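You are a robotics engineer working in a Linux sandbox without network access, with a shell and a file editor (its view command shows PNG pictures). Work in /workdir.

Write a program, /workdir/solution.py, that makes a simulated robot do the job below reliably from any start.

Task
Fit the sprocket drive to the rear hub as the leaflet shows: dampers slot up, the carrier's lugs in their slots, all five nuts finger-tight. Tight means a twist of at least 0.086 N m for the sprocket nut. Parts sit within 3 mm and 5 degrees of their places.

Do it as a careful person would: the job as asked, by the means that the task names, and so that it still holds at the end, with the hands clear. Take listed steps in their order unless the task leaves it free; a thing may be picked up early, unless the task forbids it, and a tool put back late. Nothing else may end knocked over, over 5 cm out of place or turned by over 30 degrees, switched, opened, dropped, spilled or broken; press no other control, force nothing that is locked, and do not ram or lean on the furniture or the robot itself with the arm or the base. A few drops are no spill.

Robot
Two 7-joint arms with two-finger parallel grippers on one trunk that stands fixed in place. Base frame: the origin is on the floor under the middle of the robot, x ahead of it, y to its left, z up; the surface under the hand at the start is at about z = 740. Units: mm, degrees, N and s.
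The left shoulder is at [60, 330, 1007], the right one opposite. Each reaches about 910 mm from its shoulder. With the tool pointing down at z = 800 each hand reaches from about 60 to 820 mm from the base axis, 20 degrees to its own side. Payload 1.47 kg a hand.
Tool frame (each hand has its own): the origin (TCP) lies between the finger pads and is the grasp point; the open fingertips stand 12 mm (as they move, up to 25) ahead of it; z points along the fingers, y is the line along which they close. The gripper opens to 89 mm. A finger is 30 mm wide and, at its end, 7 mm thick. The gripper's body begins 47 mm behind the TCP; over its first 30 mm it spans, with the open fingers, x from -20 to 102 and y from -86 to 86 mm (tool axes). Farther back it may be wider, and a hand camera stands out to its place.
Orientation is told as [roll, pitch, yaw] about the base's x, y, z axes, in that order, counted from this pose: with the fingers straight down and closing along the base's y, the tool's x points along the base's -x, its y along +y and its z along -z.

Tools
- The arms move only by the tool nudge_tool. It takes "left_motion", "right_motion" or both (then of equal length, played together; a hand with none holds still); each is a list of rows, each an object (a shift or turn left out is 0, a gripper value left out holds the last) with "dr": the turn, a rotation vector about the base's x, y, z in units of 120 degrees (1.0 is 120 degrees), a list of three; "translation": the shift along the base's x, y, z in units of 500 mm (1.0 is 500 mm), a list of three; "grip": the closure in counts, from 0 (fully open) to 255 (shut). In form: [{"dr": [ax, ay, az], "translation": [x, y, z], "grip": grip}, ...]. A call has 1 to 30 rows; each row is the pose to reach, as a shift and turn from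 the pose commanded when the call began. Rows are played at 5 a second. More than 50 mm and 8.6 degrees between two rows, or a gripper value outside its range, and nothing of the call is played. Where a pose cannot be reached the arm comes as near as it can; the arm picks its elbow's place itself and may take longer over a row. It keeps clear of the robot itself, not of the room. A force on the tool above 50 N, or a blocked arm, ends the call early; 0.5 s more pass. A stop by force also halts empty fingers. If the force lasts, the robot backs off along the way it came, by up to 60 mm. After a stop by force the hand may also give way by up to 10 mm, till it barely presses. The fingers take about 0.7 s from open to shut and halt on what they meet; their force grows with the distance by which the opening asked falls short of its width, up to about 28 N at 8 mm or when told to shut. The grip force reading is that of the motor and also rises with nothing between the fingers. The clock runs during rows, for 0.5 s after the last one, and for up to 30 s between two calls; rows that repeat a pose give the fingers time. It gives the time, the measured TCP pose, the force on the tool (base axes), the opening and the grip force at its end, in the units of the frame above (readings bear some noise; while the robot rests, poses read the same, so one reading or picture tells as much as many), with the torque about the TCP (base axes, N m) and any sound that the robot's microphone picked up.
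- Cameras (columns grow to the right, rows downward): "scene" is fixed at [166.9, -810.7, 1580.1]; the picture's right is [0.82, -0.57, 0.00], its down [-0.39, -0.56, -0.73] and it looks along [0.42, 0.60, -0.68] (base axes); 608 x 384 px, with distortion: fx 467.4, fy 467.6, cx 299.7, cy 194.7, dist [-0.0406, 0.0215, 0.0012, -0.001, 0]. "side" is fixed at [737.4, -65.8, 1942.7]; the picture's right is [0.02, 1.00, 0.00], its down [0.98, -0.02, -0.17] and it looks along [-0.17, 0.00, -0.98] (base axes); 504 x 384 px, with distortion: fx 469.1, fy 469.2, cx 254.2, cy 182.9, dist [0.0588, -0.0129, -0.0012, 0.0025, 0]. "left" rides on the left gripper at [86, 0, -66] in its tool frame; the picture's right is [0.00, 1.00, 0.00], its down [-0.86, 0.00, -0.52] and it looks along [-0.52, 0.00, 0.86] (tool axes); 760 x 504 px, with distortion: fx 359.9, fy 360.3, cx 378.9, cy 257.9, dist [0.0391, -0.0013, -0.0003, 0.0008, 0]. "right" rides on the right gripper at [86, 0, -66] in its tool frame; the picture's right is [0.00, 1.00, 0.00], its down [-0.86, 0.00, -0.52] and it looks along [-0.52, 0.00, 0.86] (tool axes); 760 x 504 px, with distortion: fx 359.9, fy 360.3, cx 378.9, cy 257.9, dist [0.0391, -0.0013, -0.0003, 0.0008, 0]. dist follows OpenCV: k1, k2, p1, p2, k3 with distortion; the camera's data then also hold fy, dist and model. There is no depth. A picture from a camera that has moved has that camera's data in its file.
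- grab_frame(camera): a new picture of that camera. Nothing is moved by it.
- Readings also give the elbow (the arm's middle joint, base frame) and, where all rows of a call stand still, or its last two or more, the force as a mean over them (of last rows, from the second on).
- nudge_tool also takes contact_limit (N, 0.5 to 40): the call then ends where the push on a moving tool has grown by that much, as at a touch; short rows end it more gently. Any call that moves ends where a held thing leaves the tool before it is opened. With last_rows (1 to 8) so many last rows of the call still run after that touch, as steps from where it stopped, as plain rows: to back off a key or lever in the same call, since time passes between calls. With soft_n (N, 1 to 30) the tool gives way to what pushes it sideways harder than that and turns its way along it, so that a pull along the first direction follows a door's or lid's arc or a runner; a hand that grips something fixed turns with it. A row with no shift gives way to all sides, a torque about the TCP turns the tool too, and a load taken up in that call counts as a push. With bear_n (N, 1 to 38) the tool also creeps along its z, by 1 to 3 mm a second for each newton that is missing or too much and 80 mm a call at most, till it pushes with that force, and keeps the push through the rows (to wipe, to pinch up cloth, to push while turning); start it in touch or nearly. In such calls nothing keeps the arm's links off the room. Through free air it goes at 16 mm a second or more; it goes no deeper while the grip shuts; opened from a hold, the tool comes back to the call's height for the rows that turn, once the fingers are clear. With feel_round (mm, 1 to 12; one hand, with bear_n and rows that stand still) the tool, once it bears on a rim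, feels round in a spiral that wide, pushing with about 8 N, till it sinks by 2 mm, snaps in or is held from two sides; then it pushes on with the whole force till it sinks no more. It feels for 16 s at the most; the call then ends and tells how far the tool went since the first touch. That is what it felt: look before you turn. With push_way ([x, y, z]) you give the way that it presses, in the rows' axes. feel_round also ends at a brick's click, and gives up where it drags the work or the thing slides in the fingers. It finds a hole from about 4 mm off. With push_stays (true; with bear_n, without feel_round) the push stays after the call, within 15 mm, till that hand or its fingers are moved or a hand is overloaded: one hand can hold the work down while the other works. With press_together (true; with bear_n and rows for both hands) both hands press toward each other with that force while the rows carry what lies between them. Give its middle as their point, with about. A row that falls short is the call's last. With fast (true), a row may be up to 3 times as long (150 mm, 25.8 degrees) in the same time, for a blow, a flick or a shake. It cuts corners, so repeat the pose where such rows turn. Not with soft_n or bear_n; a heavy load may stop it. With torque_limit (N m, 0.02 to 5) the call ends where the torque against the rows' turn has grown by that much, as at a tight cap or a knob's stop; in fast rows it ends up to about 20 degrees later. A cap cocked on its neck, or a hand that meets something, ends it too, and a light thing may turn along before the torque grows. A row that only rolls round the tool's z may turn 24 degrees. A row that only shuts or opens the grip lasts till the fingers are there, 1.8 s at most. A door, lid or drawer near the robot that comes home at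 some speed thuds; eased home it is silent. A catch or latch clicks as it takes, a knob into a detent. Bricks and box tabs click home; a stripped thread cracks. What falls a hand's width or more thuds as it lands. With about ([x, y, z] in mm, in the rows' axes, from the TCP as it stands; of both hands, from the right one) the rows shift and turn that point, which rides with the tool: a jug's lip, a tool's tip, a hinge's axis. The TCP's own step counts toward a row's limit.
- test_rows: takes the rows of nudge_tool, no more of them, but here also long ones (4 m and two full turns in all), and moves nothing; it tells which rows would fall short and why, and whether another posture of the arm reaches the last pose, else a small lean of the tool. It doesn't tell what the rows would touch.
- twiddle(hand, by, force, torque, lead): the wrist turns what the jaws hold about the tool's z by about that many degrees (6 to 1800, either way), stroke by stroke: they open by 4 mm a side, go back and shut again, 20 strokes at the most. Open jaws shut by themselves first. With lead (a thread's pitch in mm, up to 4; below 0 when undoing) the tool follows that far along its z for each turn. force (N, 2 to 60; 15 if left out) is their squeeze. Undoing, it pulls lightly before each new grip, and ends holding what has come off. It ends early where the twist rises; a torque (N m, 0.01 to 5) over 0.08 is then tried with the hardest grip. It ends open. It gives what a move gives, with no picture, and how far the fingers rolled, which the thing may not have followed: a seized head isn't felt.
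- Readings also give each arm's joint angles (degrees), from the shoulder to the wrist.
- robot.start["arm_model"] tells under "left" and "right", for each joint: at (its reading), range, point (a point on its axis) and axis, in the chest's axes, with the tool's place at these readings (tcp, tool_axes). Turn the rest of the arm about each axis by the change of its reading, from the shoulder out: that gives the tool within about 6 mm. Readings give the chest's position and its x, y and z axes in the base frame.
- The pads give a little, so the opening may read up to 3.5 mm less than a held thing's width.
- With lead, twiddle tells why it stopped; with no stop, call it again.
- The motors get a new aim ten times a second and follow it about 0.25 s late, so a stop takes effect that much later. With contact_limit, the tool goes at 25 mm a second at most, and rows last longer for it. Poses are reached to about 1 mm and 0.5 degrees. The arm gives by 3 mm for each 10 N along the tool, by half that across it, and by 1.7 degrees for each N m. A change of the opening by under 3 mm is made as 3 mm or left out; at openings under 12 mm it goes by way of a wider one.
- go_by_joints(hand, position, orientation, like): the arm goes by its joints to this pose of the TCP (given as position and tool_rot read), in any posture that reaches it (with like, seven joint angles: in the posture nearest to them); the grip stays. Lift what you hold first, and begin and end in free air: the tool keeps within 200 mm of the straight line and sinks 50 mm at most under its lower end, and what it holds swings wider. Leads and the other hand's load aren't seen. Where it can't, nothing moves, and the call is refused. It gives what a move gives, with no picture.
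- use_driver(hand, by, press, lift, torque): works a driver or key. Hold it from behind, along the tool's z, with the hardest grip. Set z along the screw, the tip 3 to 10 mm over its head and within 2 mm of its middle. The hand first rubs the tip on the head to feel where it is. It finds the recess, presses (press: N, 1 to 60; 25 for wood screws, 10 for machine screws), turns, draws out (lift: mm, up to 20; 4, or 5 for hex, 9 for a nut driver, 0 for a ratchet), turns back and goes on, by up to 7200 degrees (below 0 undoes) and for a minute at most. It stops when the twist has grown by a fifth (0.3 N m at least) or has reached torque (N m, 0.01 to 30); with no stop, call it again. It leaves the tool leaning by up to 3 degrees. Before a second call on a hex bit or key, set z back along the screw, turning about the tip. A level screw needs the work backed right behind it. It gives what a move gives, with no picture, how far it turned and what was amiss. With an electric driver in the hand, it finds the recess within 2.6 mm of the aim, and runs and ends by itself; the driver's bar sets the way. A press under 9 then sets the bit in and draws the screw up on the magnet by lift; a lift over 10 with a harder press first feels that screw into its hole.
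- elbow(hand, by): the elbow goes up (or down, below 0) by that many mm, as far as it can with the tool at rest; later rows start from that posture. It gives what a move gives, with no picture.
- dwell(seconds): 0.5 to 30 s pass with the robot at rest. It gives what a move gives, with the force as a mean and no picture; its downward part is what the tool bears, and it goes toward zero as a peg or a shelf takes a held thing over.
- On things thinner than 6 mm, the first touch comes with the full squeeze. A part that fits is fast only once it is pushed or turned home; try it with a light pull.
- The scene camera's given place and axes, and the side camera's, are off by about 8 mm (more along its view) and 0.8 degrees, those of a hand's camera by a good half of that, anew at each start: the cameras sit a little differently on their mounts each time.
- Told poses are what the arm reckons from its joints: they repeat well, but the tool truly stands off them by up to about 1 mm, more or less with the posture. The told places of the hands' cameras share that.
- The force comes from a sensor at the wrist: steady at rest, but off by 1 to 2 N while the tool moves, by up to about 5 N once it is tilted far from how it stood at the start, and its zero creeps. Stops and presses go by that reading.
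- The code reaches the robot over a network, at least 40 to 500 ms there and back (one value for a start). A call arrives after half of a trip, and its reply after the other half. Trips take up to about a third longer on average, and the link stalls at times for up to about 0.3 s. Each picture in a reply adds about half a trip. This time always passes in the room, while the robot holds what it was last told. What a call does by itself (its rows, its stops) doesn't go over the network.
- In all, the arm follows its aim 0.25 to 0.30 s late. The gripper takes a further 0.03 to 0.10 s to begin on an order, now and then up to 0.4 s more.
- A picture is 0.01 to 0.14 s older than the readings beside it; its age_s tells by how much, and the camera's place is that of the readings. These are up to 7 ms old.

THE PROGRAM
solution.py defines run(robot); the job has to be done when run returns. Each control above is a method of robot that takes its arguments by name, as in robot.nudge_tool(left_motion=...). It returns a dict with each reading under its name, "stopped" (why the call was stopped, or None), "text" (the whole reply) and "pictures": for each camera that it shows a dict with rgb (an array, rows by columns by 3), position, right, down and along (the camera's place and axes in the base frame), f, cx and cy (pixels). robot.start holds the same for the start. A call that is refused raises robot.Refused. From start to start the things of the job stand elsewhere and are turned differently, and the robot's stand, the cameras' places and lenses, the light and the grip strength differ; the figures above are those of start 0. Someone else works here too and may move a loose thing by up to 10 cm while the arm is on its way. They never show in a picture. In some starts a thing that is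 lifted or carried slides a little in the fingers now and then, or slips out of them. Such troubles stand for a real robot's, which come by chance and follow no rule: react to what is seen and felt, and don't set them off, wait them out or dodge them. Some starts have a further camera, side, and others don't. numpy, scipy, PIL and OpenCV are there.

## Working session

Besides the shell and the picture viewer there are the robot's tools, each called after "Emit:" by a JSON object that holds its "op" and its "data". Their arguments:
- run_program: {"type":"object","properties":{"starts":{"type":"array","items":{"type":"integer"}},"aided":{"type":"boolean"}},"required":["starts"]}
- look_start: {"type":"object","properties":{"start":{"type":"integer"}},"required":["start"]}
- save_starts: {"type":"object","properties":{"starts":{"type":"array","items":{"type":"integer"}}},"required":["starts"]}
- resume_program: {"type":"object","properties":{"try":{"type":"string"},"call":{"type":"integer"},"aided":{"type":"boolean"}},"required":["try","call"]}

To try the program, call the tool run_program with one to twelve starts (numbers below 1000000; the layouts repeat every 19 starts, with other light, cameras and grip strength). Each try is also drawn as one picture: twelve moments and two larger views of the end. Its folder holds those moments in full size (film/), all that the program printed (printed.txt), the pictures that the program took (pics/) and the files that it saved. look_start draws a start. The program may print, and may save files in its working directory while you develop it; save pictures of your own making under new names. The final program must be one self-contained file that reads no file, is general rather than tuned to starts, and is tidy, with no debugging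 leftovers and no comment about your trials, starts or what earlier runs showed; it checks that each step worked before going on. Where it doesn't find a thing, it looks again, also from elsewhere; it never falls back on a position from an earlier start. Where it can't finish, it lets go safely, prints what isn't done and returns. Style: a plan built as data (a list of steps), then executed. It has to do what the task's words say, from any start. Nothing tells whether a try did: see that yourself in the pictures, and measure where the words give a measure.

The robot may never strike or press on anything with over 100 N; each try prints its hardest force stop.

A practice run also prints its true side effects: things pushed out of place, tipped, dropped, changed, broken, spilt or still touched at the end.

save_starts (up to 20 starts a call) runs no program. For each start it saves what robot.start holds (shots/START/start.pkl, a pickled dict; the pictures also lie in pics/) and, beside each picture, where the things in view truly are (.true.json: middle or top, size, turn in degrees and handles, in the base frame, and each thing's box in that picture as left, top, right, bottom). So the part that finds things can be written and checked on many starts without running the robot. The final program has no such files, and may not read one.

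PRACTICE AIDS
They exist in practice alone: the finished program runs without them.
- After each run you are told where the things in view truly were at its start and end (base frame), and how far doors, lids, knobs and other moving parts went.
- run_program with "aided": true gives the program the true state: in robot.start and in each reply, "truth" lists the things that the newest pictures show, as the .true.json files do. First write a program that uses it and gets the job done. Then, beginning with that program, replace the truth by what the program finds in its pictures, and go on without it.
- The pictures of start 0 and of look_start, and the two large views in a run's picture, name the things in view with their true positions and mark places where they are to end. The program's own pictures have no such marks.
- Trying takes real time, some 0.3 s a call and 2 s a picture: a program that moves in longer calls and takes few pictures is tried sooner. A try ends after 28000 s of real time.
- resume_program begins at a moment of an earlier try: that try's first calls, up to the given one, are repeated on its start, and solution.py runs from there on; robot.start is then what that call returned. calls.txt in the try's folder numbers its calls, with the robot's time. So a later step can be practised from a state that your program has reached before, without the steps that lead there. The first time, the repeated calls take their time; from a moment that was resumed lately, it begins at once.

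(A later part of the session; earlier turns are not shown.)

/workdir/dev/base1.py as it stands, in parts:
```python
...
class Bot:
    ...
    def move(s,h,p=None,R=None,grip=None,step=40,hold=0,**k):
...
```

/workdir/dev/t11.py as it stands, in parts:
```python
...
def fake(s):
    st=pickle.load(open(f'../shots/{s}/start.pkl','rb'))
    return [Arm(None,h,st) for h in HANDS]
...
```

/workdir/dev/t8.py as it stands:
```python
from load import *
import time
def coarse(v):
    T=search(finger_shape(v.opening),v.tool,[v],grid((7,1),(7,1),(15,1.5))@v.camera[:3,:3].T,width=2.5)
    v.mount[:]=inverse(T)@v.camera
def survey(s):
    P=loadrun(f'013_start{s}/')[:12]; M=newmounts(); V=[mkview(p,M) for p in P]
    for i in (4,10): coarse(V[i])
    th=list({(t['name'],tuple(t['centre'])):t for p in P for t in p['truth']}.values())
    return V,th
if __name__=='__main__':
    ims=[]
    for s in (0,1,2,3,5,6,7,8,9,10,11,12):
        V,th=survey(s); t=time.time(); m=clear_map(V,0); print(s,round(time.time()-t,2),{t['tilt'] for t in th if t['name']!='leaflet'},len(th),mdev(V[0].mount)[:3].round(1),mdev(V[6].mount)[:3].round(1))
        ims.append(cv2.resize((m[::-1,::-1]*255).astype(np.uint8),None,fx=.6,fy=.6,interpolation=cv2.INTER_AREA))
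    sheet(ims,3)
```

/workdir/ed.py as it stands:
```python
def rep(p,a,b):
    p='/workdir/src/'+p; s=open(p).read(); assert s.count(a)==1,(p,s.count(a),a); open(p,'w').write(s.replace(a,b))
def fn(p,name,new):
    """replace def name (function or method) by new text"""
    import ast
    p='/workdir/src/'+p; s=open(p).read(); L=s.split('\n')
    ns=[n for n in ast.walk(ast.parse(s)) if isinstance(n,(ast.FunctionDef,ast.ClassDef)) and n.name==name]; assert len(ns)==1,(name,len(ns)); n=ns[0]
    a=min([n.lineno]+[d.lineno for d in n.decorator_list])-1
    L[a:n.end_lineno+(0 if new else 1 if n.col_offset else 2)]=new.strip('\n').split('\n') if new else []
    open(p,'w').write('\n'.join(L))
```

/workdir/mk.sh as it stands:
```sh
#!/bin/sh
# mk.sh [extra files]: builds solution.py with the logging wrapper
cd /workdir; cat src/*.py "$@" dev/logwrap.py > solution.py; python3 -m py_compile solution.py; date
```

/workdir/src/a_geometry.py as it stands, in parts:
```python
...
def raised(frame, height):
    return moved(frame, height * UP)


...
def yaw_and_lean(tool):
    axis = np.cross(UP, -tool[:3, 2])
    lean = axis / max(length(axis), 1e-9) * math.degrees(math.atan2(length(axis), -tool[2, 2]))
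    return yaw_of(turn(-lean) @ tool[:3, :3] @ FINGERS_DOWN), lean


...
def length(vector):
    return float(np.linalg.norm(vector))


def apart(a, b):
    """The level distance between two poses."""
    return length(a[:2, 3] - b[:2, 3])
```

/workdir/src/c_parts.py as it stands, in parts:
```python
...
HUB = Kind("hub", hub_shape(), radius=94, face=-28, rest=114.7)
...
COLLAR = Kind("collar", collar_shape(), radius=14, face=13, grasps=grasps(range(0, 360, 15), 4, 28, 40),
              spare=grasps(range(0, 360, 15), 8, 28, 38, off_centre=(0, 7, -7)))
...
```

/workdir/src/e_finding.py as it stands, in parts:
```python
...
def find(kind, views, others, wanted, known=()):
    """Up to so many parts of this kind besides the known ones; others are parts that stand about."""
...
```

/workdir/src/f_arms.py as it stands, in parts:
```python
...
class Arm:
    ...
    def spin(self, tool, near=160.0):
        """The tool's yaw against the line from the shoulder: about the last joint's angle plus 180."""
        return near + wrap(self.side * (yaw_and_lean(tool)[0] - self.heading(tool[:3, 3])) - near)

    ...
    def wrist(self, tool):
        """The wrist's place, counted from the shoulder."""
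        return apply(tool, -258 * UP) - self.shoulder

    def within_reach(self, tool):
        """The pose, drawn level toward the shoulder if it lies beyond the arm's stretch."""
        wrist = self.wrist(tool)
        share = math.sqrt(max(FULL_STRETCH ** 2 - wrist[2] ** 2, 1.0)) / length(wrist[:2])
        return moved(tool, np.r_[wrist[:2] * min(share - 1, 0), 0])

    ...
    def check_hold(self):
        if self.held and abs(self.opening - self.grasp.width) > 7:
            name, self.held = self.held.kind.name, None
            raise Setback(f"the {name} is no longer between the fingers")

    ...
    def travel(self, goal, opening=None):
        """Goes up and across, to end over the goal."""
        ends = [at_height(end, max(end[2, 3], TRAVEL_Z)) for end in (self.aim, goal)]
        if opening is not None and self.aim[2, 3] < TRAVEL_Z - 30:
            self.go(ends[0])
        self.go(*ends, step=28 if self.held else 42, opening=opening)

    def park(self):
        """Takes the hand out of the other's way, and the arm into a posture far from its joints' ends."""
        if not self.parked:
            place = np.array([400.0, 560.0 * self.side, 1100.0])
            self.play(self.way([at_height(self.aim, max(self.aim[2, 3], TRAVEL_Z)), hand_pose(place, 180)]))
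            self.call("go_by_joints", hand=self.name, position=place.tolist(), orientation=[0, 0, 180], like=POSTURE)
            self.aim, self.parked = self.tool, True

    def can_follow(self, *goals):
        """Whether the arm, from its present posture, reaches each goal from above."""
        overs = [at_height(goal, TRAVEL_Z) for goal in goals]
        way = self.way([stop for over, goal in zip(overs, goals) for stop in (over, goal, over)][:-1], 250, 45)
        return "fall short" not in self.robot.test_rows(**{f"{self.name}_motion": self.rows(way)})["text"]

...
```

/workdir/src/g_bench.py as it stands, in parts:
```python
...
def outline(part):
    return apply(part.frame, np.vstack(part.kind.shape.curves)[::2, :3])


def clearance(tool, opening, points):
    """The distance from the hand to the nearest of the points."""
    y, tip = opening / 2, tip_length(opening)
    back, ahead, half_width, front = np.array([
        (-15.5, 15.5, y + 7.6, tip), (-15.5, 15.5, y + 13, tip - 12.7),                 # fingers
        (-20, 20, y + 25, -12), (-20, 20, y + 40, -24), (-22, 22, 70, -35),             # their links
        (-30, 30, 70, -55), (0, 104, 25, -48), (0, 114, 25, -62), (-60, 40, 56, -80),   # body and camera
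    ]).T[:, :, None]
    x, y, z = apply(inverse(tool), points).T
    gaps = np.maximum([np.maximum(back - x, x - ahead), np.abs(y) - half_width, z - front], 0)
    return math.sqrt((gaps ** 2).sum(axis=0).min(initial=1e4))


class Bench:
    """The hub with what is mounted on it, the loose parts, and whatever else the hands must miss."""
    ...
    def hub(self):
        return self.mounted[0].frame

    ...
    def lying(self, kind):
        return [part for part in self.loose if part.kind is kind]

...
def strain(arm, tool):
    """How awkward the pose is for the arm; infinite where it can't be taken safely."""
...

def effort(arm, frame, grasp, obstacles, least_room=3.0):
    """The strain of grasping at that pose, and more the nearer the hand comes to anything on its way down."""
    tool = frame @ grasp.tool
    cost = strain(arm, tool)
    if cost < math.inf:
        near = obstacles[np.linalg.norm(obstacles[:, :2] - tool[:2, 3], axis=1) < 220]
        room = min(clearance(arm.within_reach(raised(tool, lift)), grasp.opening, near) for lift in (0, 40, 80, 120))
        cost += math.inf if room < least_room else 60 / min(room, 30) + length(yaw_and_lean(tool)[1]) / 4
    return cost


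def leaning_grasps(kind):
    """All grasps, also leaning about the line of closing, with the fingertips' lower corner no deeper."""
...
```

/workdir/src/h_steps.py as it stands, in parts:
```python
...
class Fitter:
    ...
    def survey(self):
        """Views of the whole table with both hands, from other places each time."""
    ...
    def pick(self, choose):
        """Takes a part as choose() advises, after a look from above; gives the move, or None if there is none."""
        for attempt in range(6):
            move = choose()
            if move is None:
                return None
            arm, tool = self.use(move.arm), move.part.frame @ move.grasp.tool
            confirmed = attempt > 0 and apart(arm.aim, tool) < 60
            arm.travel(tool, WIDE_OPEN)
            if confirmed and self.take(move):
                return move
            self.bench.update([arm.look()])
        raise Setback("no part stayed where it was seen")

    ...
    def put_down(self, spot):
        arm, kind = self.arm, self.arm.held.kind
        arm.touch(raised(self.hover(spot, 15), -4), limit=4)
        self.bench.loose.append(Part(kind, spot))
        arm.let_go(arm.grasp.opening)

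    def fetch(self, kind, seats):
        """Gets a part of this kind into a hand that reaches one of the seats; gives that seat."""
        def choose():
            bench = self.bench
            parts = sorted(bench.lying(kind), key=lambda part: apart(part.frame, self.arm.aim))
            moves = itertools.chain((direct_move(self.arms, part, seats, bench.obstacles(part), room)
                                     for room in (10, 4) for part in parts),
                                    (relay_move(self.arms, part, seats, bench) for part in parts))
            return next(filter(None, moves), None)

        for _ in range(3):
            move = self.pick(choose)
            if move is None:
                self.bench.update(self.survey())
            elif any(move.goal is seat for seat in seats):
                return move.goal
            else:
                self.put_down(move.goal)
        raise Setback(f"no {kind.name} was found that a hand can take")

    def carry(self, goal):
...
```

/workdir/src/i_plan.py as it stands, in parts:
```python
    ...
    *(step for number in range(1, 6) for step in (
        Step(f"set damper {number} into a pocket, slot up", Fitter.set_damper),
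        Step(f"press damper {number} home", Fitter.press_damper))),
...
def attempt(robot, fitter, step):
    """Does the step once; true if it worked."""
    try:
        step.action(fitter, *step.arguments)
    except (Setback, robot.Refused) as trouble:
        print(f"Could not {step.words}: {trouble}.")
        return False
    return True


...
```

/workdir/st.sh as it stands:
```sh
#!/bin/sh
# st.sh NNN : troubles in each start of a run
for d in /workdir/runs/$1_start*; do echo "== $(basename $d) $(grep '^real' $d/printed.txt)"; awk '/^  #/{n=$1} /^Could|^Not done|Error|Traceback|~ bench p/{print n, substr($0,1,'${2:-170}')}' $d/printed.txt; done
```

```bash
cd /workdir && export OMP_NUM_THREADS=1 && cat > /tmp/e.py <<'EOF'
from ed import *
rep('g_bench.py','''        (-20, 20, y + 25, -12), (-20, 20, y + 40, -24), (-22, 22, 70, -35),             # their links
        (-30, 30, 70, -55), (0, 104, 25, -48), (0, 114, 25, -62), (-60, 40, 56, -80),   # body and camera
''','''        (-20, 20, y + 25, -12), (-20, 20, y + 40, -24), (-21, 21, 70, -35),             # their links
        (-27, 27, 60, -77), (0, 104, 25, -48), (0, 114, 25, -62), (-59, 40, 50, -82),   # body and camera
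''')
rep('h_steps.py','''            confirmed = attempt > 0 and apart(arm.aim, tool) < 60
''','''            confirmed = attempt > 0 and apart(arm.aim, tool) < 60
            if not confirmed and not arm.can_follow(tool, move.goal @ move.grasp.tool):
                arm.park()
''')
rep('h_steps.py','''                self.put_down(move.goal)
        arm.travel(arm.aim)
''','''                self.put_down(move.goal)
        arm.park()
''')
EOF
PYTHONPATH=. python3 /tmp/e.py && cd dev && python3 t11.py 0 2>&1 | tail -3
```

```text
0 hub [ 600. -150.] 18 11515 [early collar r122 None] [early nut r146 r24] [early nut r148 r23] dam: l14 l16 r16 st689 RELAY(l21 [490.  30.]) r12 car: r13 st697 spr: r10 nut: r9 r15 r9 r8 r11 col: RELAY(None ) 17s 3s
```

```bash
cd /workdir/dev && export OMP_NUM_THREADS=1 && cat > t14.py <<'EOF'
from t11 import *
V,th=survey(0); arms=fake(0); hub=find(HUB,V,[],1); b=Bench(hub[0].frame,V)
p=b.lying(COLLAR)[0]
print([t for t in th if t['name']=='leaflet'][:1], b.fixtures[0][np.abs(b.fixtures[0][:,1]+159)<6][:3])
R=[]
for g in leaning_grasps(COLLAR):
    T=p.frame@g.tool
    for a in arms:
        G=[b.fixtures[0],b.fixtures[1],b.fixtures[2],outline(b.mounted[0]),np.vstack([outline(q) for q in b.loose if q is not p])]
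        if length(a.wrist(raised(T,25)))<717:
            c=[min(clearance(a.within_reach(raised(T,l)),g.opening,o) for l in (0,40,80,120)) for o in G]
            R.append((min(c),a.name,round(a.spin(T)),round(yaw_and_lean(T)[0]),yaw_and_lean(T)[1].round(),g.opening,np.round(c,1),strain(a,T)))
for r in sorted(R,key=lambda r:-r[0])[:8]: print(r)
EOF
python3 t14.py
```

```text
[{'name': 'leaflet', 'centre': [904.0, -182.0, 873.0], 'size': [420.0, 193.0, 265.0], 'yaw': -80.0, 'tilt': 0, 'foot_top_z': [740.0, 1005.0]}] [[ 798. -160.  744.]
 [ 804. -160.  756.]
 [ 810. -160.  768.]]
(2.6044213972851082, 'right', 195, -180, array([-0.,  4.,  0.]), 38, array([ 2.6,  2.6,  3.5,  4. , 74.5]), 7.634501103365257)
(2.0842130087201975, 'right', 224, 150, array([ 2.,  3., -0.]), 38, array([ 2.1,  4.5,  5.8,  4.2, 68.7]), 8.807649986315685)
(1.7579354981335809, 'right', 210, 165, array([ 1.,  4., -0.]), 38, array([ 1.8,  3.3,  8.5,  4.4, 73.4]), 8.33915304552438)
(1.3517312133618145, 'right', 239, 135, array([ 6.,  6., -0.]), 38, array([14.2,  1.4,  1.9,  1.8, 67.7]), 9.713616215573554)
(0.7657133288355737, 'right', 224, 150, array([ 4.,  7., -0.]), 38, array([ 2.8,  0.8,  2.7,  7.6, 69.2]), 9.91353706027188)
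(0.0, 'right', 15, 0, array([ 0.,  0., -0.]), 40, array([52.9,  9.5,  8. ,  0. , 70.2]), inf)
(0.0, 'right', 15, 0, array([-0.,  4.,  0.]), 40, array([45. ,  9.9, 10.8,  0. , 71.5]), inf)
(0.0, 'right', 15, 0, array([ 0., -4.,  0.]), 40, array([55. ,  8.9,  5. ,  0. , 70.1]), inf)
```

```bash
cd /workdir && export OMP_NUM_THREADS=1 && sed -i 's/least_room=3.0/least_room=2.0/' src/g_bench.py && grep -c "can_follow" src/h_steps.py && (cd dev && python3 t11.py 0 2>&1 | tail -3) && ./mk.sh
```

```text
1
0 hub [ 600. -150.] 18 11515 [early collar r122 r47 st697 lean4] [early nut r146 r23] [early nut r148 r23] dam: l14 l16 r16 st689 RELAY(l21 [490.  30.]) r12 car: r13 st697 spr: r10 nut: r9 r15 r9 r9 r11 col: r9 17s 3s
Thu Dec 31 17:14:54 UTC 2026
```

Emit:
{"op": "run_program", "data": {"starts": [38,40,42,44,46,47,48,49,51,52,53,54], "aided": true}}

```text
start 38: the program ran to its end; ended at 437 s after 249 calls; force stops 0; side effects: none; picture: runs/018_start38/film.png
truly, at the start (base frame, mm): rubber damper middle [447.0, 242.0, 751.0], turned 113.0 degrees; rubber damper middle [451.0, 151.0, 751.0], turned -92.0 degrees; rubber damper middle [655.0, 258.0, 751.0], turned -179.0 degrees; rubber damper middle [551.0, 337.0, 751.0], turned -41.0 degrees; rubber damper middle [541.0, 259.0, 751.0], turned -76.0 degrees; sprocket carrier middle [625.0, 77.0, 760.0], turned -126.0 degrees; rear sprocket middle [608.0, -431.0, 761.0], turned -90.0 degrees; axle collar middle [722.0, -159.0, 748.0], turned -2.0 degrees; sprocket nut middle [703.0, -283.0, 746.0], turned -107.0 degrees; sprocket nut middle [631.0, -292.0, 746.0], turned 172.0 degrees; sprocket nut middle [673.0, -568.0, 746.0], turned 71.0 degrees; sprocket nut middle [417.0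, -267.0, 746.0], turned 62.0 degrees; sprocket nut middle [578.0, -296.0, 746.0], turned 179.0 degrees
truly, at the end (base frame, mm): rubber damper middle [508.0, -232.0, 768.0], turned 130.0 degrees; rubber damper middle [600.0, -197.0, 844.0], turned -91.0 degrees; rubber damper middle [572.0, -112.0, 844.0], turned 126.0 degrees; rubber damper middle [515.0, 197.0, 751.0], turned -148.0 degrees; rubber damper middle [554.0, -164.0, 856.0], turned -162.0 degrees; sprocket carrier middle [625.0, 77.0, 760.0], turned -126.0 degrees; rear sprocket middle [608.0, -431.0, 761.0], turned -90.0 degrees; axle collar middle [430.0, -31.0, 748.0], turned 58.0 degrees; sprocket nut middle [703.0, -283.0, 746.0], turned -107.0 degrees; sprocket nut middle [461.0, 33.0, 746.0], turned -19.0 degrees; sprocket nut middle [673.0, -568.0, 746.0], turned 71.0 degrees; sprocket nut middle [417.0, -267.0, 746.0], turned 62.0 degrees; sprocket nut middle [430.0, -330.0, 746.0], turned -81.0 degrees; sprocket rest middle [608.0, -431.0, 749.0], turned -90.0 degrees

start 40: the program ran to its end; ended at 1858 s after 528 calls; force stops 0; side effects: none; picture: runs/018_start40/film.png
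truly, at the start (base frame, mm): rubber damper middle [518.0, 600.0, 751.0], turned 50.0 degrees; rubber damper middle [436.0, 403.0, 751.0], turned -123.0 degrees; rubber damper middle [560.0, 275.0, 751.0], turned -107.0 degrees; rubber damper middle [394.0, 525.0, 751.0], turned -27.0 degrees; rubber damper middle [312.0, 560.0, 751.0], turned -6.0 degrees; sprocket carrier middle [591.0, 395.0, 760.0], turned 93.0 degrees; rear sprocket middle [556.0, -92.0, 761.0], turned -81.0 degrees; axle collar middle [425.0, 299.0, 748.0], turned -13.0 degrees; sprocket nut middle [392.0, -167.0, 746.0], turned 156.0 degrees; sprocket nut middle [328.0, 155.0, 746.0], turned -79.0 degrees; sprocket nut middle [404.0, -57.0, 746.0], turned 104.0 degrees; sprocket nut middle [319.0, -229.0, 746.0], turned -1.0 degrees; sprocket nut middle [439.0, -310.0, 746.0], turned 98.0 degrees
truly, at the end (base frame, mm): rubber damper middle [528.0, 189.0, 844.0], turned 55.0 degrees; rubber damper middle [455.0, 135.0, 844.0], turned -161.0 degrees; rubber damper middle [545.0, 136.0, 844.0], turned -17.0 degrees; rubber damper middle [500.0, 103.0, 844.0], turned -89.0 degrees; rubber damper middle [472.0, 188.0, 844.0], turned 127.0 degrees; sprocket carrier middle [500.0, 150.0, 860.0], turned 55.0 degrees; rear sprocket middle [500.0, 149.0, 866.0], turned -89.0 degrees; axle collar middle [500.0, 150.0, 888.0], turned -145.0 degrees; sprocket nut middle [448.0, 166.0, 875.0], turned 168.0 degrees; sprocket nut middle [468.0, 105.0, 875.0], turned -19.0 degrees; sprocket nut middle [552.0, 168.0, 875.0], turned 160.0 degrees; sprocket nut middle [533.0, 106.0, 875.0], turned -35.0 degrees; sprocket nut middle [499.0, 205.0, 875.0], turned 148.0 degrees

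start 42: the program ran to its end; ended at 1424 s after 392 calls; force stops 1, the hardest at 50 N; side effects: none; picture: runs/018_start42/film.png
truly, at the start (base frame, mm): rubber damper middle [330.0, 311.0, 751.0], turned -97.0 degrees; rubber damper middle [602.0, 445.0, 751.0], turned -159.0 degrees; rubber damper middle [319.0, 138.0, 751.0], turned -37.0 degrees; rubber damper middle [418.0, 429.0, 751.0], turned 135.0 degrees; rubber damper middle [405.0, 556.0, 751.0], turned 135.0 degrees; sprocket carrier middle [469.0, 278.0, 760.0], turned 79.0 degrees; rear sprocket middle [488.0, -213.0, 761.0], turned -86.0 degrees; axle collar middle [278.0, 23.0, 748.0], turned -149.0 degrees; sprocket nut middle [464.0, -374.0, 746.0], turned -154.0 degrees; sprocket nut middle [318.0, -153.0, 746.0], turned 7.0 degrees; sprocket nut middle [332.0, -349.0, 746.0], turned 78.0 degrees; sprocket nut middle [297.0, -413.0, 746.0], turned 131.0 degrees; sprocket nut middle [358.0, -404.0, 746.0], turned -90.0 degrees
truly, at the end (base frame, mm): rubber damper middle [406.0, -15.0, 844.0], turned -162.0 degrees; rubber damper middle [422.0, 38.0, 844.0], turned 127.0 degrees; rubber damper middle [477.0, 39.0, 844.0], turned 54.0 degrees; rubber damper middle [495.0, -15.0, 844.0], turned -17.0 degrees; rubber damper middle [450.0, -47.0, 844.0], turned -90.0 degrees; sprocket carrier middle [450.0, 0.0, 860.0], turned 54.0 degrees; rear sprocket middle [450.0, 0.0, 866.0], turned -18.0 degrees; axle collar middle [278.0, 23.0, 748.0], turned -149.0 degrees; sprocket nut middle [399.0, 15.0, 886.0], turned 71.0 degrees; sprocket nut middle [503.0, 17.0, 875.0], turned -51.0 degrees; sprocket nut middle [398.0, 17.0, 875.0], turned -175.0 degrees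; sprocket nut middle [407.0, -8.0, 880.0], turned -151.0 degrees; sprocket nut middle [425.0, 23.0, 875.0], turned 126.0 degrees

start 44: the program ran to its end; ended at 1776 s after 536 calls; force stops 0; side effects: none; picture: runs/018_start44/film.png
truly, at the start (base frame, mm): rubber damper middle [343.0, 510.0, 751.0], turned 145.0 degrees; rubber damper middle [290.0, 279.0, 751.0], turned 85.0 degrees; rubber damper middle [565.0, 316.0, 751.0], turned 24.0 degrees; rubber damper middle [398.0, 408.0, 751.0], turned 16.0 degrees; rubber damper middle [598.0, 479.0, 751.0], turned 52.0 degrees; sprocket carrier middle [438.0, 269.0, 760.0], turned 5.0 degrees; rear sprocket middle [498.0, -212.0, 761.0], turned -81.0 degrees; axle collar middle [473.0, 407.0, 748.0], turned -51.0 degrees; sprocket nut middle [403.0, -47.0, 746.0], turned -60.0 degrees; sprocket nut middle [290.0, 74.0, 746.0], turned 84.0 degrees; sprocket nut middle [295.0, -159.0, 746.0], turned 80.0 degrees; sprocket nut middle [530.0, -65.0, 746.0], turned 130.0 degrees; sprocket nut middle [263.0, 1.0, 746.0], turned 141.0 degrees; sprocket rest middle [498.0, -212.0, 749.0], turned -81.0 degrees; leaflet middle [757.0, 11.0, 873.0], turned -97.0 degrees
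truly, at the end (base frame, mm): rubber damper middle [478.0, 138.0, 844.0], turned 55.0 degrees; rubber damper middle [495.0, 86.0, 844.0], turned -17.0 degrees; rubber damper middle [450.0, 52.0, 844.0], turned -89.0 degrees; sprocket carrier middle [450.0, 100.0, 860.0], turned -162.0 degrees; rear sprocket middle [450.0, 100.0, 866.0], turned -18.0 degrees; axle collar middle [450.0, 100.0, 888.0], turned -93.0 degrees; sprocket nut middle [450.0, 155.0, 875.0], turned 100.0 degrees; sprocket nut middle [502.0, 117.0, 875.0], turned -118.0 degrees; sprocket nut middle [482.0, 56.0, 875.0], turned 50.0 degrees; sprocket nut middle [417.0, 56.0, 875.0], turned 133.0 degrees; sprocket nut middle [397.0, 117.0, 875.0], turned -178.0 degrees

start 46: the program ran to its end; ended at 1067 s after 603 calls; force stops 0; side effects: none; picture: runs/018_start46/film.png
truly, at the start (base frame, mm): rubber damper middle [342.0, 581.0, 751.0], turned -177.0 degrees; rubber damper middle [349.0, 675.0, 751.0], turned -60.0 degrees; rubber damper middle [284.0, 220.0, 751.0], turned 52.0 degrees; rubber damper middle [618.0, 514.0, 751.0], turned -87.0 degrees; rubber damper middle [257.0, 602.0, 751.0], turned -23.0 degrees; sprocket carrier middle [434.0, 444.0, 760.0], turned -7.0 degrees; rear sprocket middle [499.0, -121.0, 761.0], turned -93.0 degrees; axle collar middle [287.0, 298.0, 748.0], turned 174.0 degrees; sprocket nut middle [282.0, -270.0, 746.0], turned 35.0 degrees; sprocket nut middle [317.0, 86.0, 746.0], turned 121.0 degrees; sprocket nut middle [494.0, 56.0, 746.0], turned 48.0 degrees; sprocket nut middle [590.0, 122.0, 746.0], turned 59.0 degrees; sprocket nut middle [270.0, -75.0, 746.0], turned -157.0 degrees; sprocket rest middle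 [499.0, -121.0, 749.0], turned -93.0 degrees; leaflet middle [734.0, 183.0, 873.0], turned -90.0 degrees
truly, at the end (base frame, mm): rubber damper middle [478.0, 238.0, 844.0], turned 54.0 degrees; rubber damper middle [378.0, 269.0, 768.0], turned -50.0 degrees; rubber damper middle [451.0, 152.0, 844.0], turned -90.0 degrees; rubber damper middle [405.0, 184.0, 844.0], turned -162.0 degrees; rubber damper middle [257.0, 602.0, 751.0], turned -23.0 degrees; sprocket carrier middle [434.0, 444.0, 760.0], turned -7.0 degrees; rear sprocket middle [499.0, -121.0, 761.0], turned -93.0 degrees; axle collar middle [287.0, 298.0, 748.0], turned 174.0 degrees; sprocket nut middle [282.0, -270.0, 746.0], turned 35.0 degrees; sprocket nut middle [317.0, 86.0, 746.0], turned 121.0 degrees; sprocket nut middle [371.0, 30.0, 746.0], turned 21.0 degrees; sprocket nut middle [552.0, 30.0, 746.0], turned 33.0 degrees; sprocket nut middle [270.0, -75.0, 746.0], turned -157.0 degrees

start 47: the program ran to its end; ended at 1747 s after 545 calls; force stops 0; side effects: none; picture: runs/018_start47/film.png
truly, at the start (base frame, mm): rubber damper middle [575.0, 403.0, 751.0], turned -137.0 degrees; rubber damper middle [373.0, 235.0, 751.0], turned 152.0 degrees; rubber damper middle [276.0, 106.0, 751.0], turned -140.0 degrees; rubber damper middle [370.0, 345.0, 751.0], turned 102.0 degrees; rubber damper middle [276.0, 400.0, 751.0], turned -101.0 degrees; sprocket carrier middle [519.0, 260.0, 760.0], turned 12.0 degrees; rear sprocket middle [487.0, -311.0, 761.0], turned -93.0 degrees; axle collar middle [266.0, 254.0, 748.0], turned 35.0 degrees; sprocket nut middle [392.0, -169.0, 746.0], turned -161.0 degrees; sprocket nut middle [577.0, -106.0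, 746.0], turned -60.0 degrees; sprocket nut middle [313.0, -233.0, 746.0], turned 0.0 degrees; sprocket nut middle [357.0, -467.0, 746.0], turned -171.0 degrees; sprocket nut middle [334.0, -304.0, 746.0], turned 81.0 degrees; sprocket rest middle [487.0, -311.0, 749.0], turned -93.0 degrees
truly, at the end (base frame, mm): rubber damper middle [450.0, -47.0, 844.0], turned -89.0 degrees; rubber damper middle [422.0, 38.0, 844.0], turned 126.0 degrees; rubber damper middle [405.0, -15.0, 844.0], turned -162.0 degrees; rubber damper middle [477.0, 38.0, 844.0], turned 54.0 degrees; rubber damper middle [495.0, -14.0, 844.0], turned -18.0 degrees; sprocket carrier middle [450.0, 0.0, 860.0], turned -17.0 degrees; rear sprocket middle [449.0, 0.0, 866.0], turned -17.0 degrees; axle collar middle [451.0, 0.0, 888.0], turned 23.0 degrees; sprocket nut middle [502.0, 18.0, 875.0], turned -112.0 degrees; sprocket nut middle [397.0, 16.0, 875.0], turned -1.0 degrees; sprocket nut middle [483.0, -44.0, 875.0], turned 2.0 degrees; sprocket nut middle [418.0, -45.0, 875.0], turned -135.0 degrees; sprocket nut middle [449.0, 55.0, 875.0], turned 109.0 degrees; sprocket rest middle [487.0, -311.0, 749.0], turned -93.0 degrees

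start 48: the program ran to its end; ended at 1745 s after 562 calls; force stops 0; side effects: none; picture: runs/018_start48/film.png
truly, at the start (base frame, mm): rubber damper middle [749.0, 491.0, 751.0], turned -88.0 degrees; rubber damper middle [536.0, 575.0, 751.0], turned 98.0 degrees; rubber damper middle [469.0, 312.0, 751.0], turned 1.0 degrees; rubber damper middle [400.0, 429.0, 751.0], turned 49.0 degrees; rubber damper middle [535.0, 469.0, 751.0], turned 39.0 degrees; sprocket carrier middle [609.0, 276.0, 760.0], turned -96.0 degrees; rear sprocket middle [584.0, -241.0, 761.0], turned -87.0 degrees; axle collar middle [373.0, 93.0, 748.0], turned -80.0 degrees; sprocket nut middle [385.0, 9.0, 746.0], turned 69.0 degrees; sprocket nut middle [505.0, -126.0, 746.0], turned -172.0 degrees; sprocket nut middle [356.0, -140.0, 746.0], turned -43.0 degrees; sprocket nut middle [379.0, -296.0, 746.0], turned 93.0 degrees; sprocket nut middle [358.0, -93.0, 746.0], turned -19.0 degrees
truly, at the end (base frame, mm): rubber damper middle [505.0, 35.0, 844.0], turned -162.0 degrees; rubber damper middle [550.0, 3.0, 844.0], turned -90.0 degrees; rubber damper middle [522.0, 88.0, 844.0], turned 126.0 degrees; rubber damper middle [578.0, 88.0, 844.0], turned 55.0 degrees; rubber damper middle [595.0, 35.0, 844.0], turned -18.0 degrees; sprocket carrier middle [550.0, 50.0, 860.0], turned -89.0 degrees; rear sprocket middle [550.0, 50.0, 866.0], turned -17.0 degrees; axle collar middle [550.0, 50.0, 888.0], turned -62.0 degrees; sprocket nut middle [519.0, 5.0, 875.0], turned 165.0 degrees; sprocket nut middle [602.0, 68.0, 875.0], turned -101.0 degrees; sprocket nut middle [498.0, 66.0, 875.0], turned -30.0 degrees; sprocket nut middle [583.0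, 6.0, 875.0], turned 118.0 degrees; sprocket nut middle [549.0, 105.0, 875.0], turned -78.0 degrees

start 49: the program ran to its end; ended at 1085 s after 587 calls; force stops 0; side effects: none; picture: runs/018_start49/film.png
truly, at the start (base frame, mm): rubber damper middle [308.0, 314.0, 751.0], turned 45.0 degrees; rubber damper middle [456.0, 511.0, 751.0], turned 93.0 degrees; rubber damper middle [347.0, 206.0, 751.0], turned -159.0 degrees; rubber damper middle [353.0, 455.0, 751.0], turned 68.0 degrees; rubber damper middle [411.0, 680.0, 751.0], turned -44.0 degrees; sprocket carrier middle [517.0, 369.0, 760.0], turned 24.0 degrees; rear sprocket middle [533.0, -138.0, 761.0], turned -89.0 degrees; axle collar middle [666.0, 259.0, 748.0], turned -97.0 degrees; sprocket nut middle [416.0, -36.0, 746.0], turned 107.0 degrees; sprocket nut middle [314.0, 101.0, 746.0], turned -109.0 degrees; sprocket nut middle [443.0, -301.0, 746.0], turned 144.0 degrees; sprocket nut middle [649.0, 32.0, 746.0], turned -158.0 degrees; sprocket nut middle [317.0, -14.0, 746.0], turned 102.0 degrees; sprocket rest middle [533.0, -138.0, 749.0], turned -89.0 degrees
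truly, at the end (base frame, mm): rubber damper middle [528.0, 189.0, 844.0], turned 54.0 degrees; rubber damper middle [472.0, 188.0, 844.0], turned 126.0 degrees; rubber damper middle [455.0, 135.0, 844.0], turned -162.0 degrees; rubber damper middle [388.0, 395.0, 756.0], turned 135.0 degrees; rubber damper middle [501.0, 102.0, 844.0], turned -90.0 degrees; sprocket carrier middle [517.0, 369.0, 760.0], turned 24.0 degrees; rear sprocket middle [533.0, -138.0, 761.0], turned -89.0 degrees; axle collar middle [666.0, 259.0, 748.0], turned -97.0 degrees; sprocket nut middle [416.0, -36.0, 746.0], turned 107.0 degrees; sprocket nut middle [314.0, 101.0, 746.0], turned -109.0 degrees; sprocket nut middle [443.0, -301.0, 746.0], turned 144.0 degrees; sprocket nut middle [649.0, 32.0, 746.0], turned -158.0 degrees; sprocket nut middle [317.0, -14.0, 746.0], turned 102.0 degrees

start 51: the program ran to its end; ended at 1620 s after 495 calls; force stops 0; side effects: none; picture: runs/018_start51/film.png
truly, at the start (base frame, mm): rubber damper middle [417.0, 520.0, 751.0], turned -157.0 degrees; rubber damper middle [322.0, 199.0, 751.0], turned 152.0 degrees; rubber damper middle [290.0, 378.0, 751.0], turned 149.0 degrees; rubber damper middle [562.0, 477.0, 751.0], turned -167.0 degrees; rubber damper middle [330.0, 495.0, 751.0], turned 34.0 degrees; sprocket carrier middle [456.0, 318.0, 760.0], turned 81.0 degrees; rear sprocket middle [498.0, -256.0, 761.0], turned -94.0 degrees; axle collar middle [255.0, -69.0, 748.0], turned 73.0 degrees; sprocket nut middle [499.0, -91.0, 746.0], turned -123.0 degrees; sprocket nut middle [293.0, 89.0, 746.0], turned -142.0 degrees; sprocket nut middle [250.0, -205.0, 746.0], turned -17.0 degrees; sprocket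 nut middle [463.0, -442.0, 746.0], turned 61.0 degrees; sprocket nut middle [371.0, -107.0, 746.0], turned -177.0 degrees; sprocket rest middle [498.0, -256.0, 749.0], turned -94.0 degrees
truly, at the end (base frame, mm): rubber damper middle [450.0, 3.0, 844.0], turned -89.0 degrees; rubber damper middle [405.0, 35.0, 844.0], turned -161.0 degrees; rubber damper middle [422.0, 88.0, 844.0], turned 126.0 degrees; rubber damper middle [495.0, 36.0, 844.0], turned -17.0 degrees; sprocket carrier middle [450.0, 50.0, 860.0], turned 55.0 degrees; rear sprocket middle [450.0, 50.0, 866.0], turned -17.0 degrees; axle collar middle [450.0, 50.0, 888.0], turned 60.0 degrees; sprocket nut middle [449.0, 105.0, 875.0], turned 16.0 degrees; sprocket nut middle [418.0, 5.0, 875.0], turned 137.0 degrees; sprocket nut middle [483.0, 6.0, 875.0], turned -4.0 degrees; sprocket nut middle [397.0, 66.0, 875.0], turned 121.0 degrees; sprocket nut middle [502.0, 68.0, 875.0], turned -143.0 degrees

start 52: the program ran to its end; ended at 1018 s after 610 calls; force stops 0; side effects: none; picture: runs/018_start52/film.png
truly, at the start (base frame, mm): rubber damper middle [555.0, 608.0, 751.0], turned 130.0 degrees; rubber damper middle [343.0, 435.0, 751.0], turned -150.0 degrees; rubber damper middle [330.0, 681.0, 751.0], turned 10.0 degrees; rubber damper middle [653.0, 714.0, 751.0], turned -53.0 degrees; rubber damper middle [381.0, 595.0, 751.0], turned -100.0 degrees; sprocket carrier middle [553.0, 442.0, 760.0], turned -48.0 degrees; rear sprocket middle [537.0, -80.0, 761.0], turned -97.0 degrees; axle collar middle [320.0, 304.0, 748.0], turned 124.0 degrees; sprocket nut middle [367.0, 102.0, 746.0], turned -113.0 degrees; sprocket nut middle [335.0,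 -26.0, 746.0], turned -29.0 degrees; sprocket nut middle [356.0, -279.0, 746.0], turned -97.0 degrees; sprocket nut middle [452.0, -225.0, 746.0], turned -6.0 degrees; sprocket nut middle [562.0, 71.0, 746.0], turned 30.0 degrees; sprocket rest middle [537.0, -80.0, 749.0], turned -97.0 degrees
truly, at the end (base frame, mm): rubber damper middle [528.0, 239.0, 844.0], turned 55.0 degrees; rubber damper middle [455.0, 186.0, 844.0], turned -162.0 degrees; rubber damper middle [472.0, 239.0, 844.0], turned 126.0 degrees; rubber damper middle [653.0, 714.0, 751.0], turned -53.0 degrees; rubber damper middle [501.0, 152.0, 844.0], turned -90.0 degrees; sprocket carrier middle [553.0, 442.0, 760.0], turned -48.0 degrees; rear sprocket middle [537.0, -80.0, 761.0], turned -97.0 degrees; axle collar middle [320.0, 304.0, 748.0], turned 124.0 degrees; sprocket nut middle [311.0, 238.0, 746.0], turned -41.0 degrees; sprocket nut middle [335.0, -26.0, 746.0], turned -29.0 degrees; sprocket nut middle [356.0, -279.0, 746.0], turned -97.0 degrees; sprocket nut middle [452.0, -225.0, 746.0], turned -6.0 degrees; sprocket nut middle [400.0, 29.0, 746.0], turned 20.0 degrees

start 53: the program ran to its end; ended at 437 s after 216 calls; force stops 0; side effects: none; picture: runs/018_start53/film.png
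truly, at the start (base frame, mm): rubber damper middle [517.0, 434.0, 751.0], turned -2.0 degrees; rubber damper middle [451.0, 173.0, 751.0], turned 89.0 degrees; rubber damper middle [286.0, 61.0, 751.0], turned -143.0 degrees; rubber damper middle [592.0, 484.0, 751.0], turned -60.0 degrees; rubber damper middle [380.0, 531.0, 751.0], turned -15.0 degrees; sprocket carrier middle [517.0, 298.0, 760.0], turned -100.0 degrees; rear sprocket middle [485.0, -230.0, 761.0], turned -90.0 degrees; axle collar middle [590.0, 122.0, 748.0], turned -167.0 degrees; sprocket nut middle [545.0, -107.0, 746.0], turned -18.0 degrees; sprocket nut middle [388.0, -363.0, 746.0], turned 92.0 degrees; sprocket nut middle [334.0, -118.0, 746.0], turned 65.0 degrees; sprocket nut middle [316.0, -203.0, 746.0], turned 164.0 degrees; sprocket nut middle [273.0, -382.0, 746.0], turned -134.0 degrees; sprocket rest middle [485.0, -230.0, 749.0], turned -90.0 degrees
truly, at the end (base frame, mm): rubber damper middle [517.0, 434.0, 751.0], turned -2.0 degrees; rubber damper middle [451.0, 173.0, 751.0], turned 89.0 degrees; rubber damper middle [286.0, 61.0, 751.0], turned -143.0 degrees; rubber damper middle [592.0, 484.0, 751.0], turned -60.0 degrees; rubber damper middle [380.0, 531.0, 751.0], turned -15.0 degrees; sprocket carrier middle [517.0, 298.0, 760.0], turned -100.0 degrees; rear sprocket middle [485.0, -230.0, 761.0], turned -90.0 degrees; axle collar middle [590.0, 122.0, 748.0], turned -167.0 degrees; sprocket nut middle [545.0, -107.0, 746.0], turned -18.0 degrees; sprocket nut middle [388.0, -363.0, 746.0], turned 92.0 degrees; sprocket nut middle [334.0, -118.0, 746.0], turned 65.0 degrees; sprocket nut middle [316.0, -203.0, 746.0], turned 164.0 degrees; sprocket nut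 middle [273.0, -382.0, 746.0], turned -134.0 degrees

start 54: the program ran to its end; ended at 448 s after 247 calls; force stops 0; side effects: none; picture: runs/018_start54/film.png
truly, at the start (base frame, mm): rubber damper middle [406.0, 384.0, 751.0], turned 164.0 degrees; rubber damper middle [523.0, 216.0, 751.0], turned 103.0 degrees; rubber damper middle [290.0, 85.0, 751.0], turned 179.0 degrees; rubber damper middle [592.0, 409.0, 751.0], turned 175.0 degrees; rubber damper middle [529.0, 556.0, 751.0], turned 121.0 degrees; sprocket carrier middle [353.0, 246.0, 760.0], turned -98.0 degrees; rear sprocket middle [507.0, -195.0, 761.0], turned -98.0 degrees; axle collar middle [330.0, 14.0, 748.0], turned 79.0 degrees; sprocket nut middle [292.0, -82.0, 746.0], turned 121.0 degrees; sprocket nut middle [399.0, -381.0, 746.0], turned 44.0 degrees; sprocket nut middle [341.0, -146.0, 746.0], turned 25.0 degrees; sprocket nut middle [285.0, -268.0, 746.0], turned 37.0 degrees; sprocket nut middle [354.0, -82.0, 746.0], turned -13.0 degrees; sprocket rest middle [507.0, -195.0, 749.0], turned -98.0 degrees
truly, at the end (base frame, mm): rubber damper middle [405.0, 36.0, 844.0], turned -162.0 degrees; rubber damper middle [478.0, 88.0, 844.0], turned 54.0 degrees; rubber damper middle [279.0, 361.0, 751.0], turned -60.0 degrees; rubber damper middle [422.0, 88.0, 844.0], turned 126.0 degrees; rubber damper middle [495.0, 35.0, 844.0], turned -17.0 degrees; sprocket carrier middle [353.0, 246.0, 760.0], turned -98.0 degrees; rear sprocket middle [507.0, -195.0, 761.0], turned -98.0 degrees; axle collar middle [330.0, 14.0, 748.0], turned 79.0 degrees; sprocket nut middle [292.0, -82.0, 746.0], turned 121.0 degrees; sprocket nut middle [399.0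, -381.0, 746.0], turned 44.0 degrees; sprocket nut middle [341.0, -146.0, 746.0], turned 25.0 degrees; sprocket nut middle [285.0, -268.0, 746.0], turned 37.0 degrees; sprocket nut middle [279.0, -330.0, 746.0], turned -49.0 degrees
```

```bash
cd /workdir; ./st.sh 018 150 | sed 's/ into a pocket, slot up//; s/\.0//g; s/is no longer between the fingers/SLIP/; s/Could not //'
```

```text
== 018_start38 real 412 sim 437
#184 set damper 3: the damper SLIP.
#202 set damper 3: the damper does not enter its pocket.
#214   ~ bench p41 gone [('damper', [520, 180, 740], 0, 1)] new [('damper', [515, 196, 740], 0, 0.86)]
#226 set damper 3: the damper does not enter its pocket.
#246 set damper 3: the damper SLIP.
#249 Not done: set damper 3; press damper 3 home; set damper 4 into a pocket, slot up; press damper 4 home; set damper 5 into a pock
== 018_start40 real 2187 sim 1857.8
#428 screw on nut 5: no part stayed where it was seen.
== 018_start42 real 1713 sim 1423.7
#163   ~ bench p31 gone [('damper', [601, 444, 740], 0, 0.89)] new [('damper', [675, 427, 740], 0, 0.85)]
#327 screw on nut 2: the nut did not run down its stud.
#348 screw on nut 2: the nut did not run down its stud.
#370 screw on nut 2: the nut did not run down its stud.
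#389 screw on nut 2: the nut did not run down its stud.
#392 Not done: screw on nut 2; screw on nut 3; screw on nut 4; screw on nut 5; tighten nut 1; tighten nut 2; tighten nut 3; tighten nut 4; tighten nut 5; s
== 018_start44 real 2207 sim 1776.3
#286 lay the sprocket on the carrier: the sprocket SLIP.
#315   ~ bench p59 gone [] new [('sprocket', [498, -213, 758], 0, 0.93)]
== 018_start46 real 886 sim 1067.3
#134 set damper 2: the damper SLIP.
#151 set damper 2: the damper does not enter its pocket.
#153 free the hand: the damper SLIP.
#182   ~ bench p46 gone [] new [('damper', [570, 441, 740], 0, 0.82), ('damper', [341, 581, 740], 0, 0.64)]
#345 set damper 4: no damper was found that a hand can take.
#430 set damper 4: no damper was found that a hand can take.
#515 set damper 4: no damper was found that a hand can take.
#600 set damper 4: no damper was found that a hand can take.
#603 Not done: set damper 4; press damper 4 home; set damper 5 into a pocket, slot up; press damper 5 home; set the carrier's lugs i
== 018_start47 real 2135 sim 1746.7
#32 find the hub and the parts: the hub is not to be seen.
#61 find the hub and the parts: the hub is not to be seen.
== 018_start48 real 2069 sim 1744.8
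#61 set damper 1: the damper SLIP.
#99   ~ bench p25 gone [] new [('damper', [469, 313, 740], 0, 0.88)]
#166   ~ bench p31 gone [('damper', [749, 491, 740], 0, 0.66)] new []
#284   ~ bench p70 gone [] new [('damper', [749, 491, 740], 0, 0.64)]
#284 set damper 5: no damper was found that a hand can take.
== 018_start49 real 874 sim 1084.8
#130 set damper 3: the damper SLIP.
#174   ~ bench p34 gone [('damper', [412, 678, 740], 0, 0.77)] new [('damper', [395, 611, 740], 0, 0.83)]
#185 set damper 4: the damper SLIP.
#214   ~ bench p48 gone [] new [('damper', [400, 562, 740], 0, 0.88)]
#329 set damper 5: no damper was found that a hand can take.
#414 set damper 5: no damper was found that a hand can take.
#499 set damper 5: no damper was found that a hand can take.
#584 set damper 5: no damper was found that a hand can take.
#587 Not done: set damper 5; press damper 5 home; set the carrier's lugs into the slots; check the carrier; lay the sprocket on the 
== 018_start51 real 2057 sim 1620.2
#66 move small parts away from the hub: the nut SLIP.
#90   ~ bench p25 gone [] new [('nut', [305, 135, 740], 0, 0.73)]
#344 screw on nut 2: the nut SLIP.
#373   ~ bench p64 gone [] new [('nut', [321, -196, 740], 0, 0.82)]
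== 018_start52 real 865 sim 1017.6
#218   ~ bench p38 gone [('damper', [654, 714, 740], 0, 0.66)] new []
#246   ~ bench p50 gone [] new [('damper', [654, 714, 740], 0, 0.65)]
#251   ~ bench p51 gone [('damper', [654, 714, 740], 0, 0.65)] new []
#307   ~ bench p75 gone [] new [('damper', [654, 714, 740], 0, 0.64)]
#307 set damper 5: no damper was found that a hand can take.
#313   ~ bench p76 gone [('damper', [654, 714, 740], 0, 0.64)] new []
#341   ~ bench p88 gone [] new [('damper', [654, 714, 740], 0, 0.63)]
#346   ~ bench p89 gone [('damper', [654, 714, 740], 0, 0.63)] new []
#374   ~ bench p101 gone [] new [('damper', [654, 714, 740], 0, 0.68)]
#379   ~ bench p102 gone [('damper', [654, 714, 740], 0, 0.68)] new []
#407   ~ bench p114 gone [] new [('damper', [654, 714, 740], 0, 0.66)]
#407 set damper 5: no damper was found that a hand can take.
#413   ~ bench p115 gone [('damper', [654, 714, 740], 0, 0.66)] new []
#441   ~ bench p127 gone [] new [('damper', [654, 714, 740], 0, 0.63)]
#446   ~ bench p128 gone [('damper', [654, 714, 740], 0, 0.63)] new []
#474   ~ bench p140 gone [] new [('damper', [654, 714, 740], 0, 0.67)]
#479   ~ bench p141 gone [('damper', [654, 714, 740], 0, 0.67)] new []
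#507   ~ bench p153 gone [] new [('damper', [654, 714, 740], 0, 0.64)]
#507 set damper 5: no damper was found that a hand can take.
#513   ~ bench p154 gone [('damper', [654, 714, 740], 0, 0.64)] new []
#541   ~ bench p166 gone [] new [('damper', [654, 714, 740], 0, 0.63)]
#546   ~ bench p167 gone [('damper', [654, 714, 740], 0, 0.63)] new []
#574   ~ bench p179 gone [] new [('damper', [654, 714, 740], 0, 0.69)]
#579   ~ bench p180 gone [('damper', [654, 714, 740], 0, 0.69)] new []
#607   ~ bench p192 gone [] new [('damper', [654, 714, 740], 0, 0.68)]
#607 set damper 5: no damper was found that a hand can take.
#610 Not done: set damper 5; press damper 5 home; set the carrier's lugs into the slots; check the carrier; lay the sprocket on the 
== 018_start53 real 433 sim 436.6
#90 move small parts away from the hub: no part stayed where it was seen.
#131 move small parts away from the hub: no part stayed where it was seen.
#172 move small parts away from the hub: no part stayed where it was seen.
#213 move small parts away from the hub: no part stayed where it was seen.
#216 Not done: move small parts away from the hub; set damper 1; press damper 1 home; set damper 2 into a pocket, slot up; press dam
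== 018_start54 real 418 sim 447.7
#217 set damper 5: the left hand did not arrive: out of reach.
#226 set damper 5: the left hand did not arrive: out of reach.
#235 set damper 5: the left hand did not arrive: out of reach.
#244 set damper 5: the left hand did not arrive: out of reach.
#247 Not done: set damper 5; press damper 5 home; set the carrier's lugs into the slots; check the carrier; lay the sprocket on the 
```

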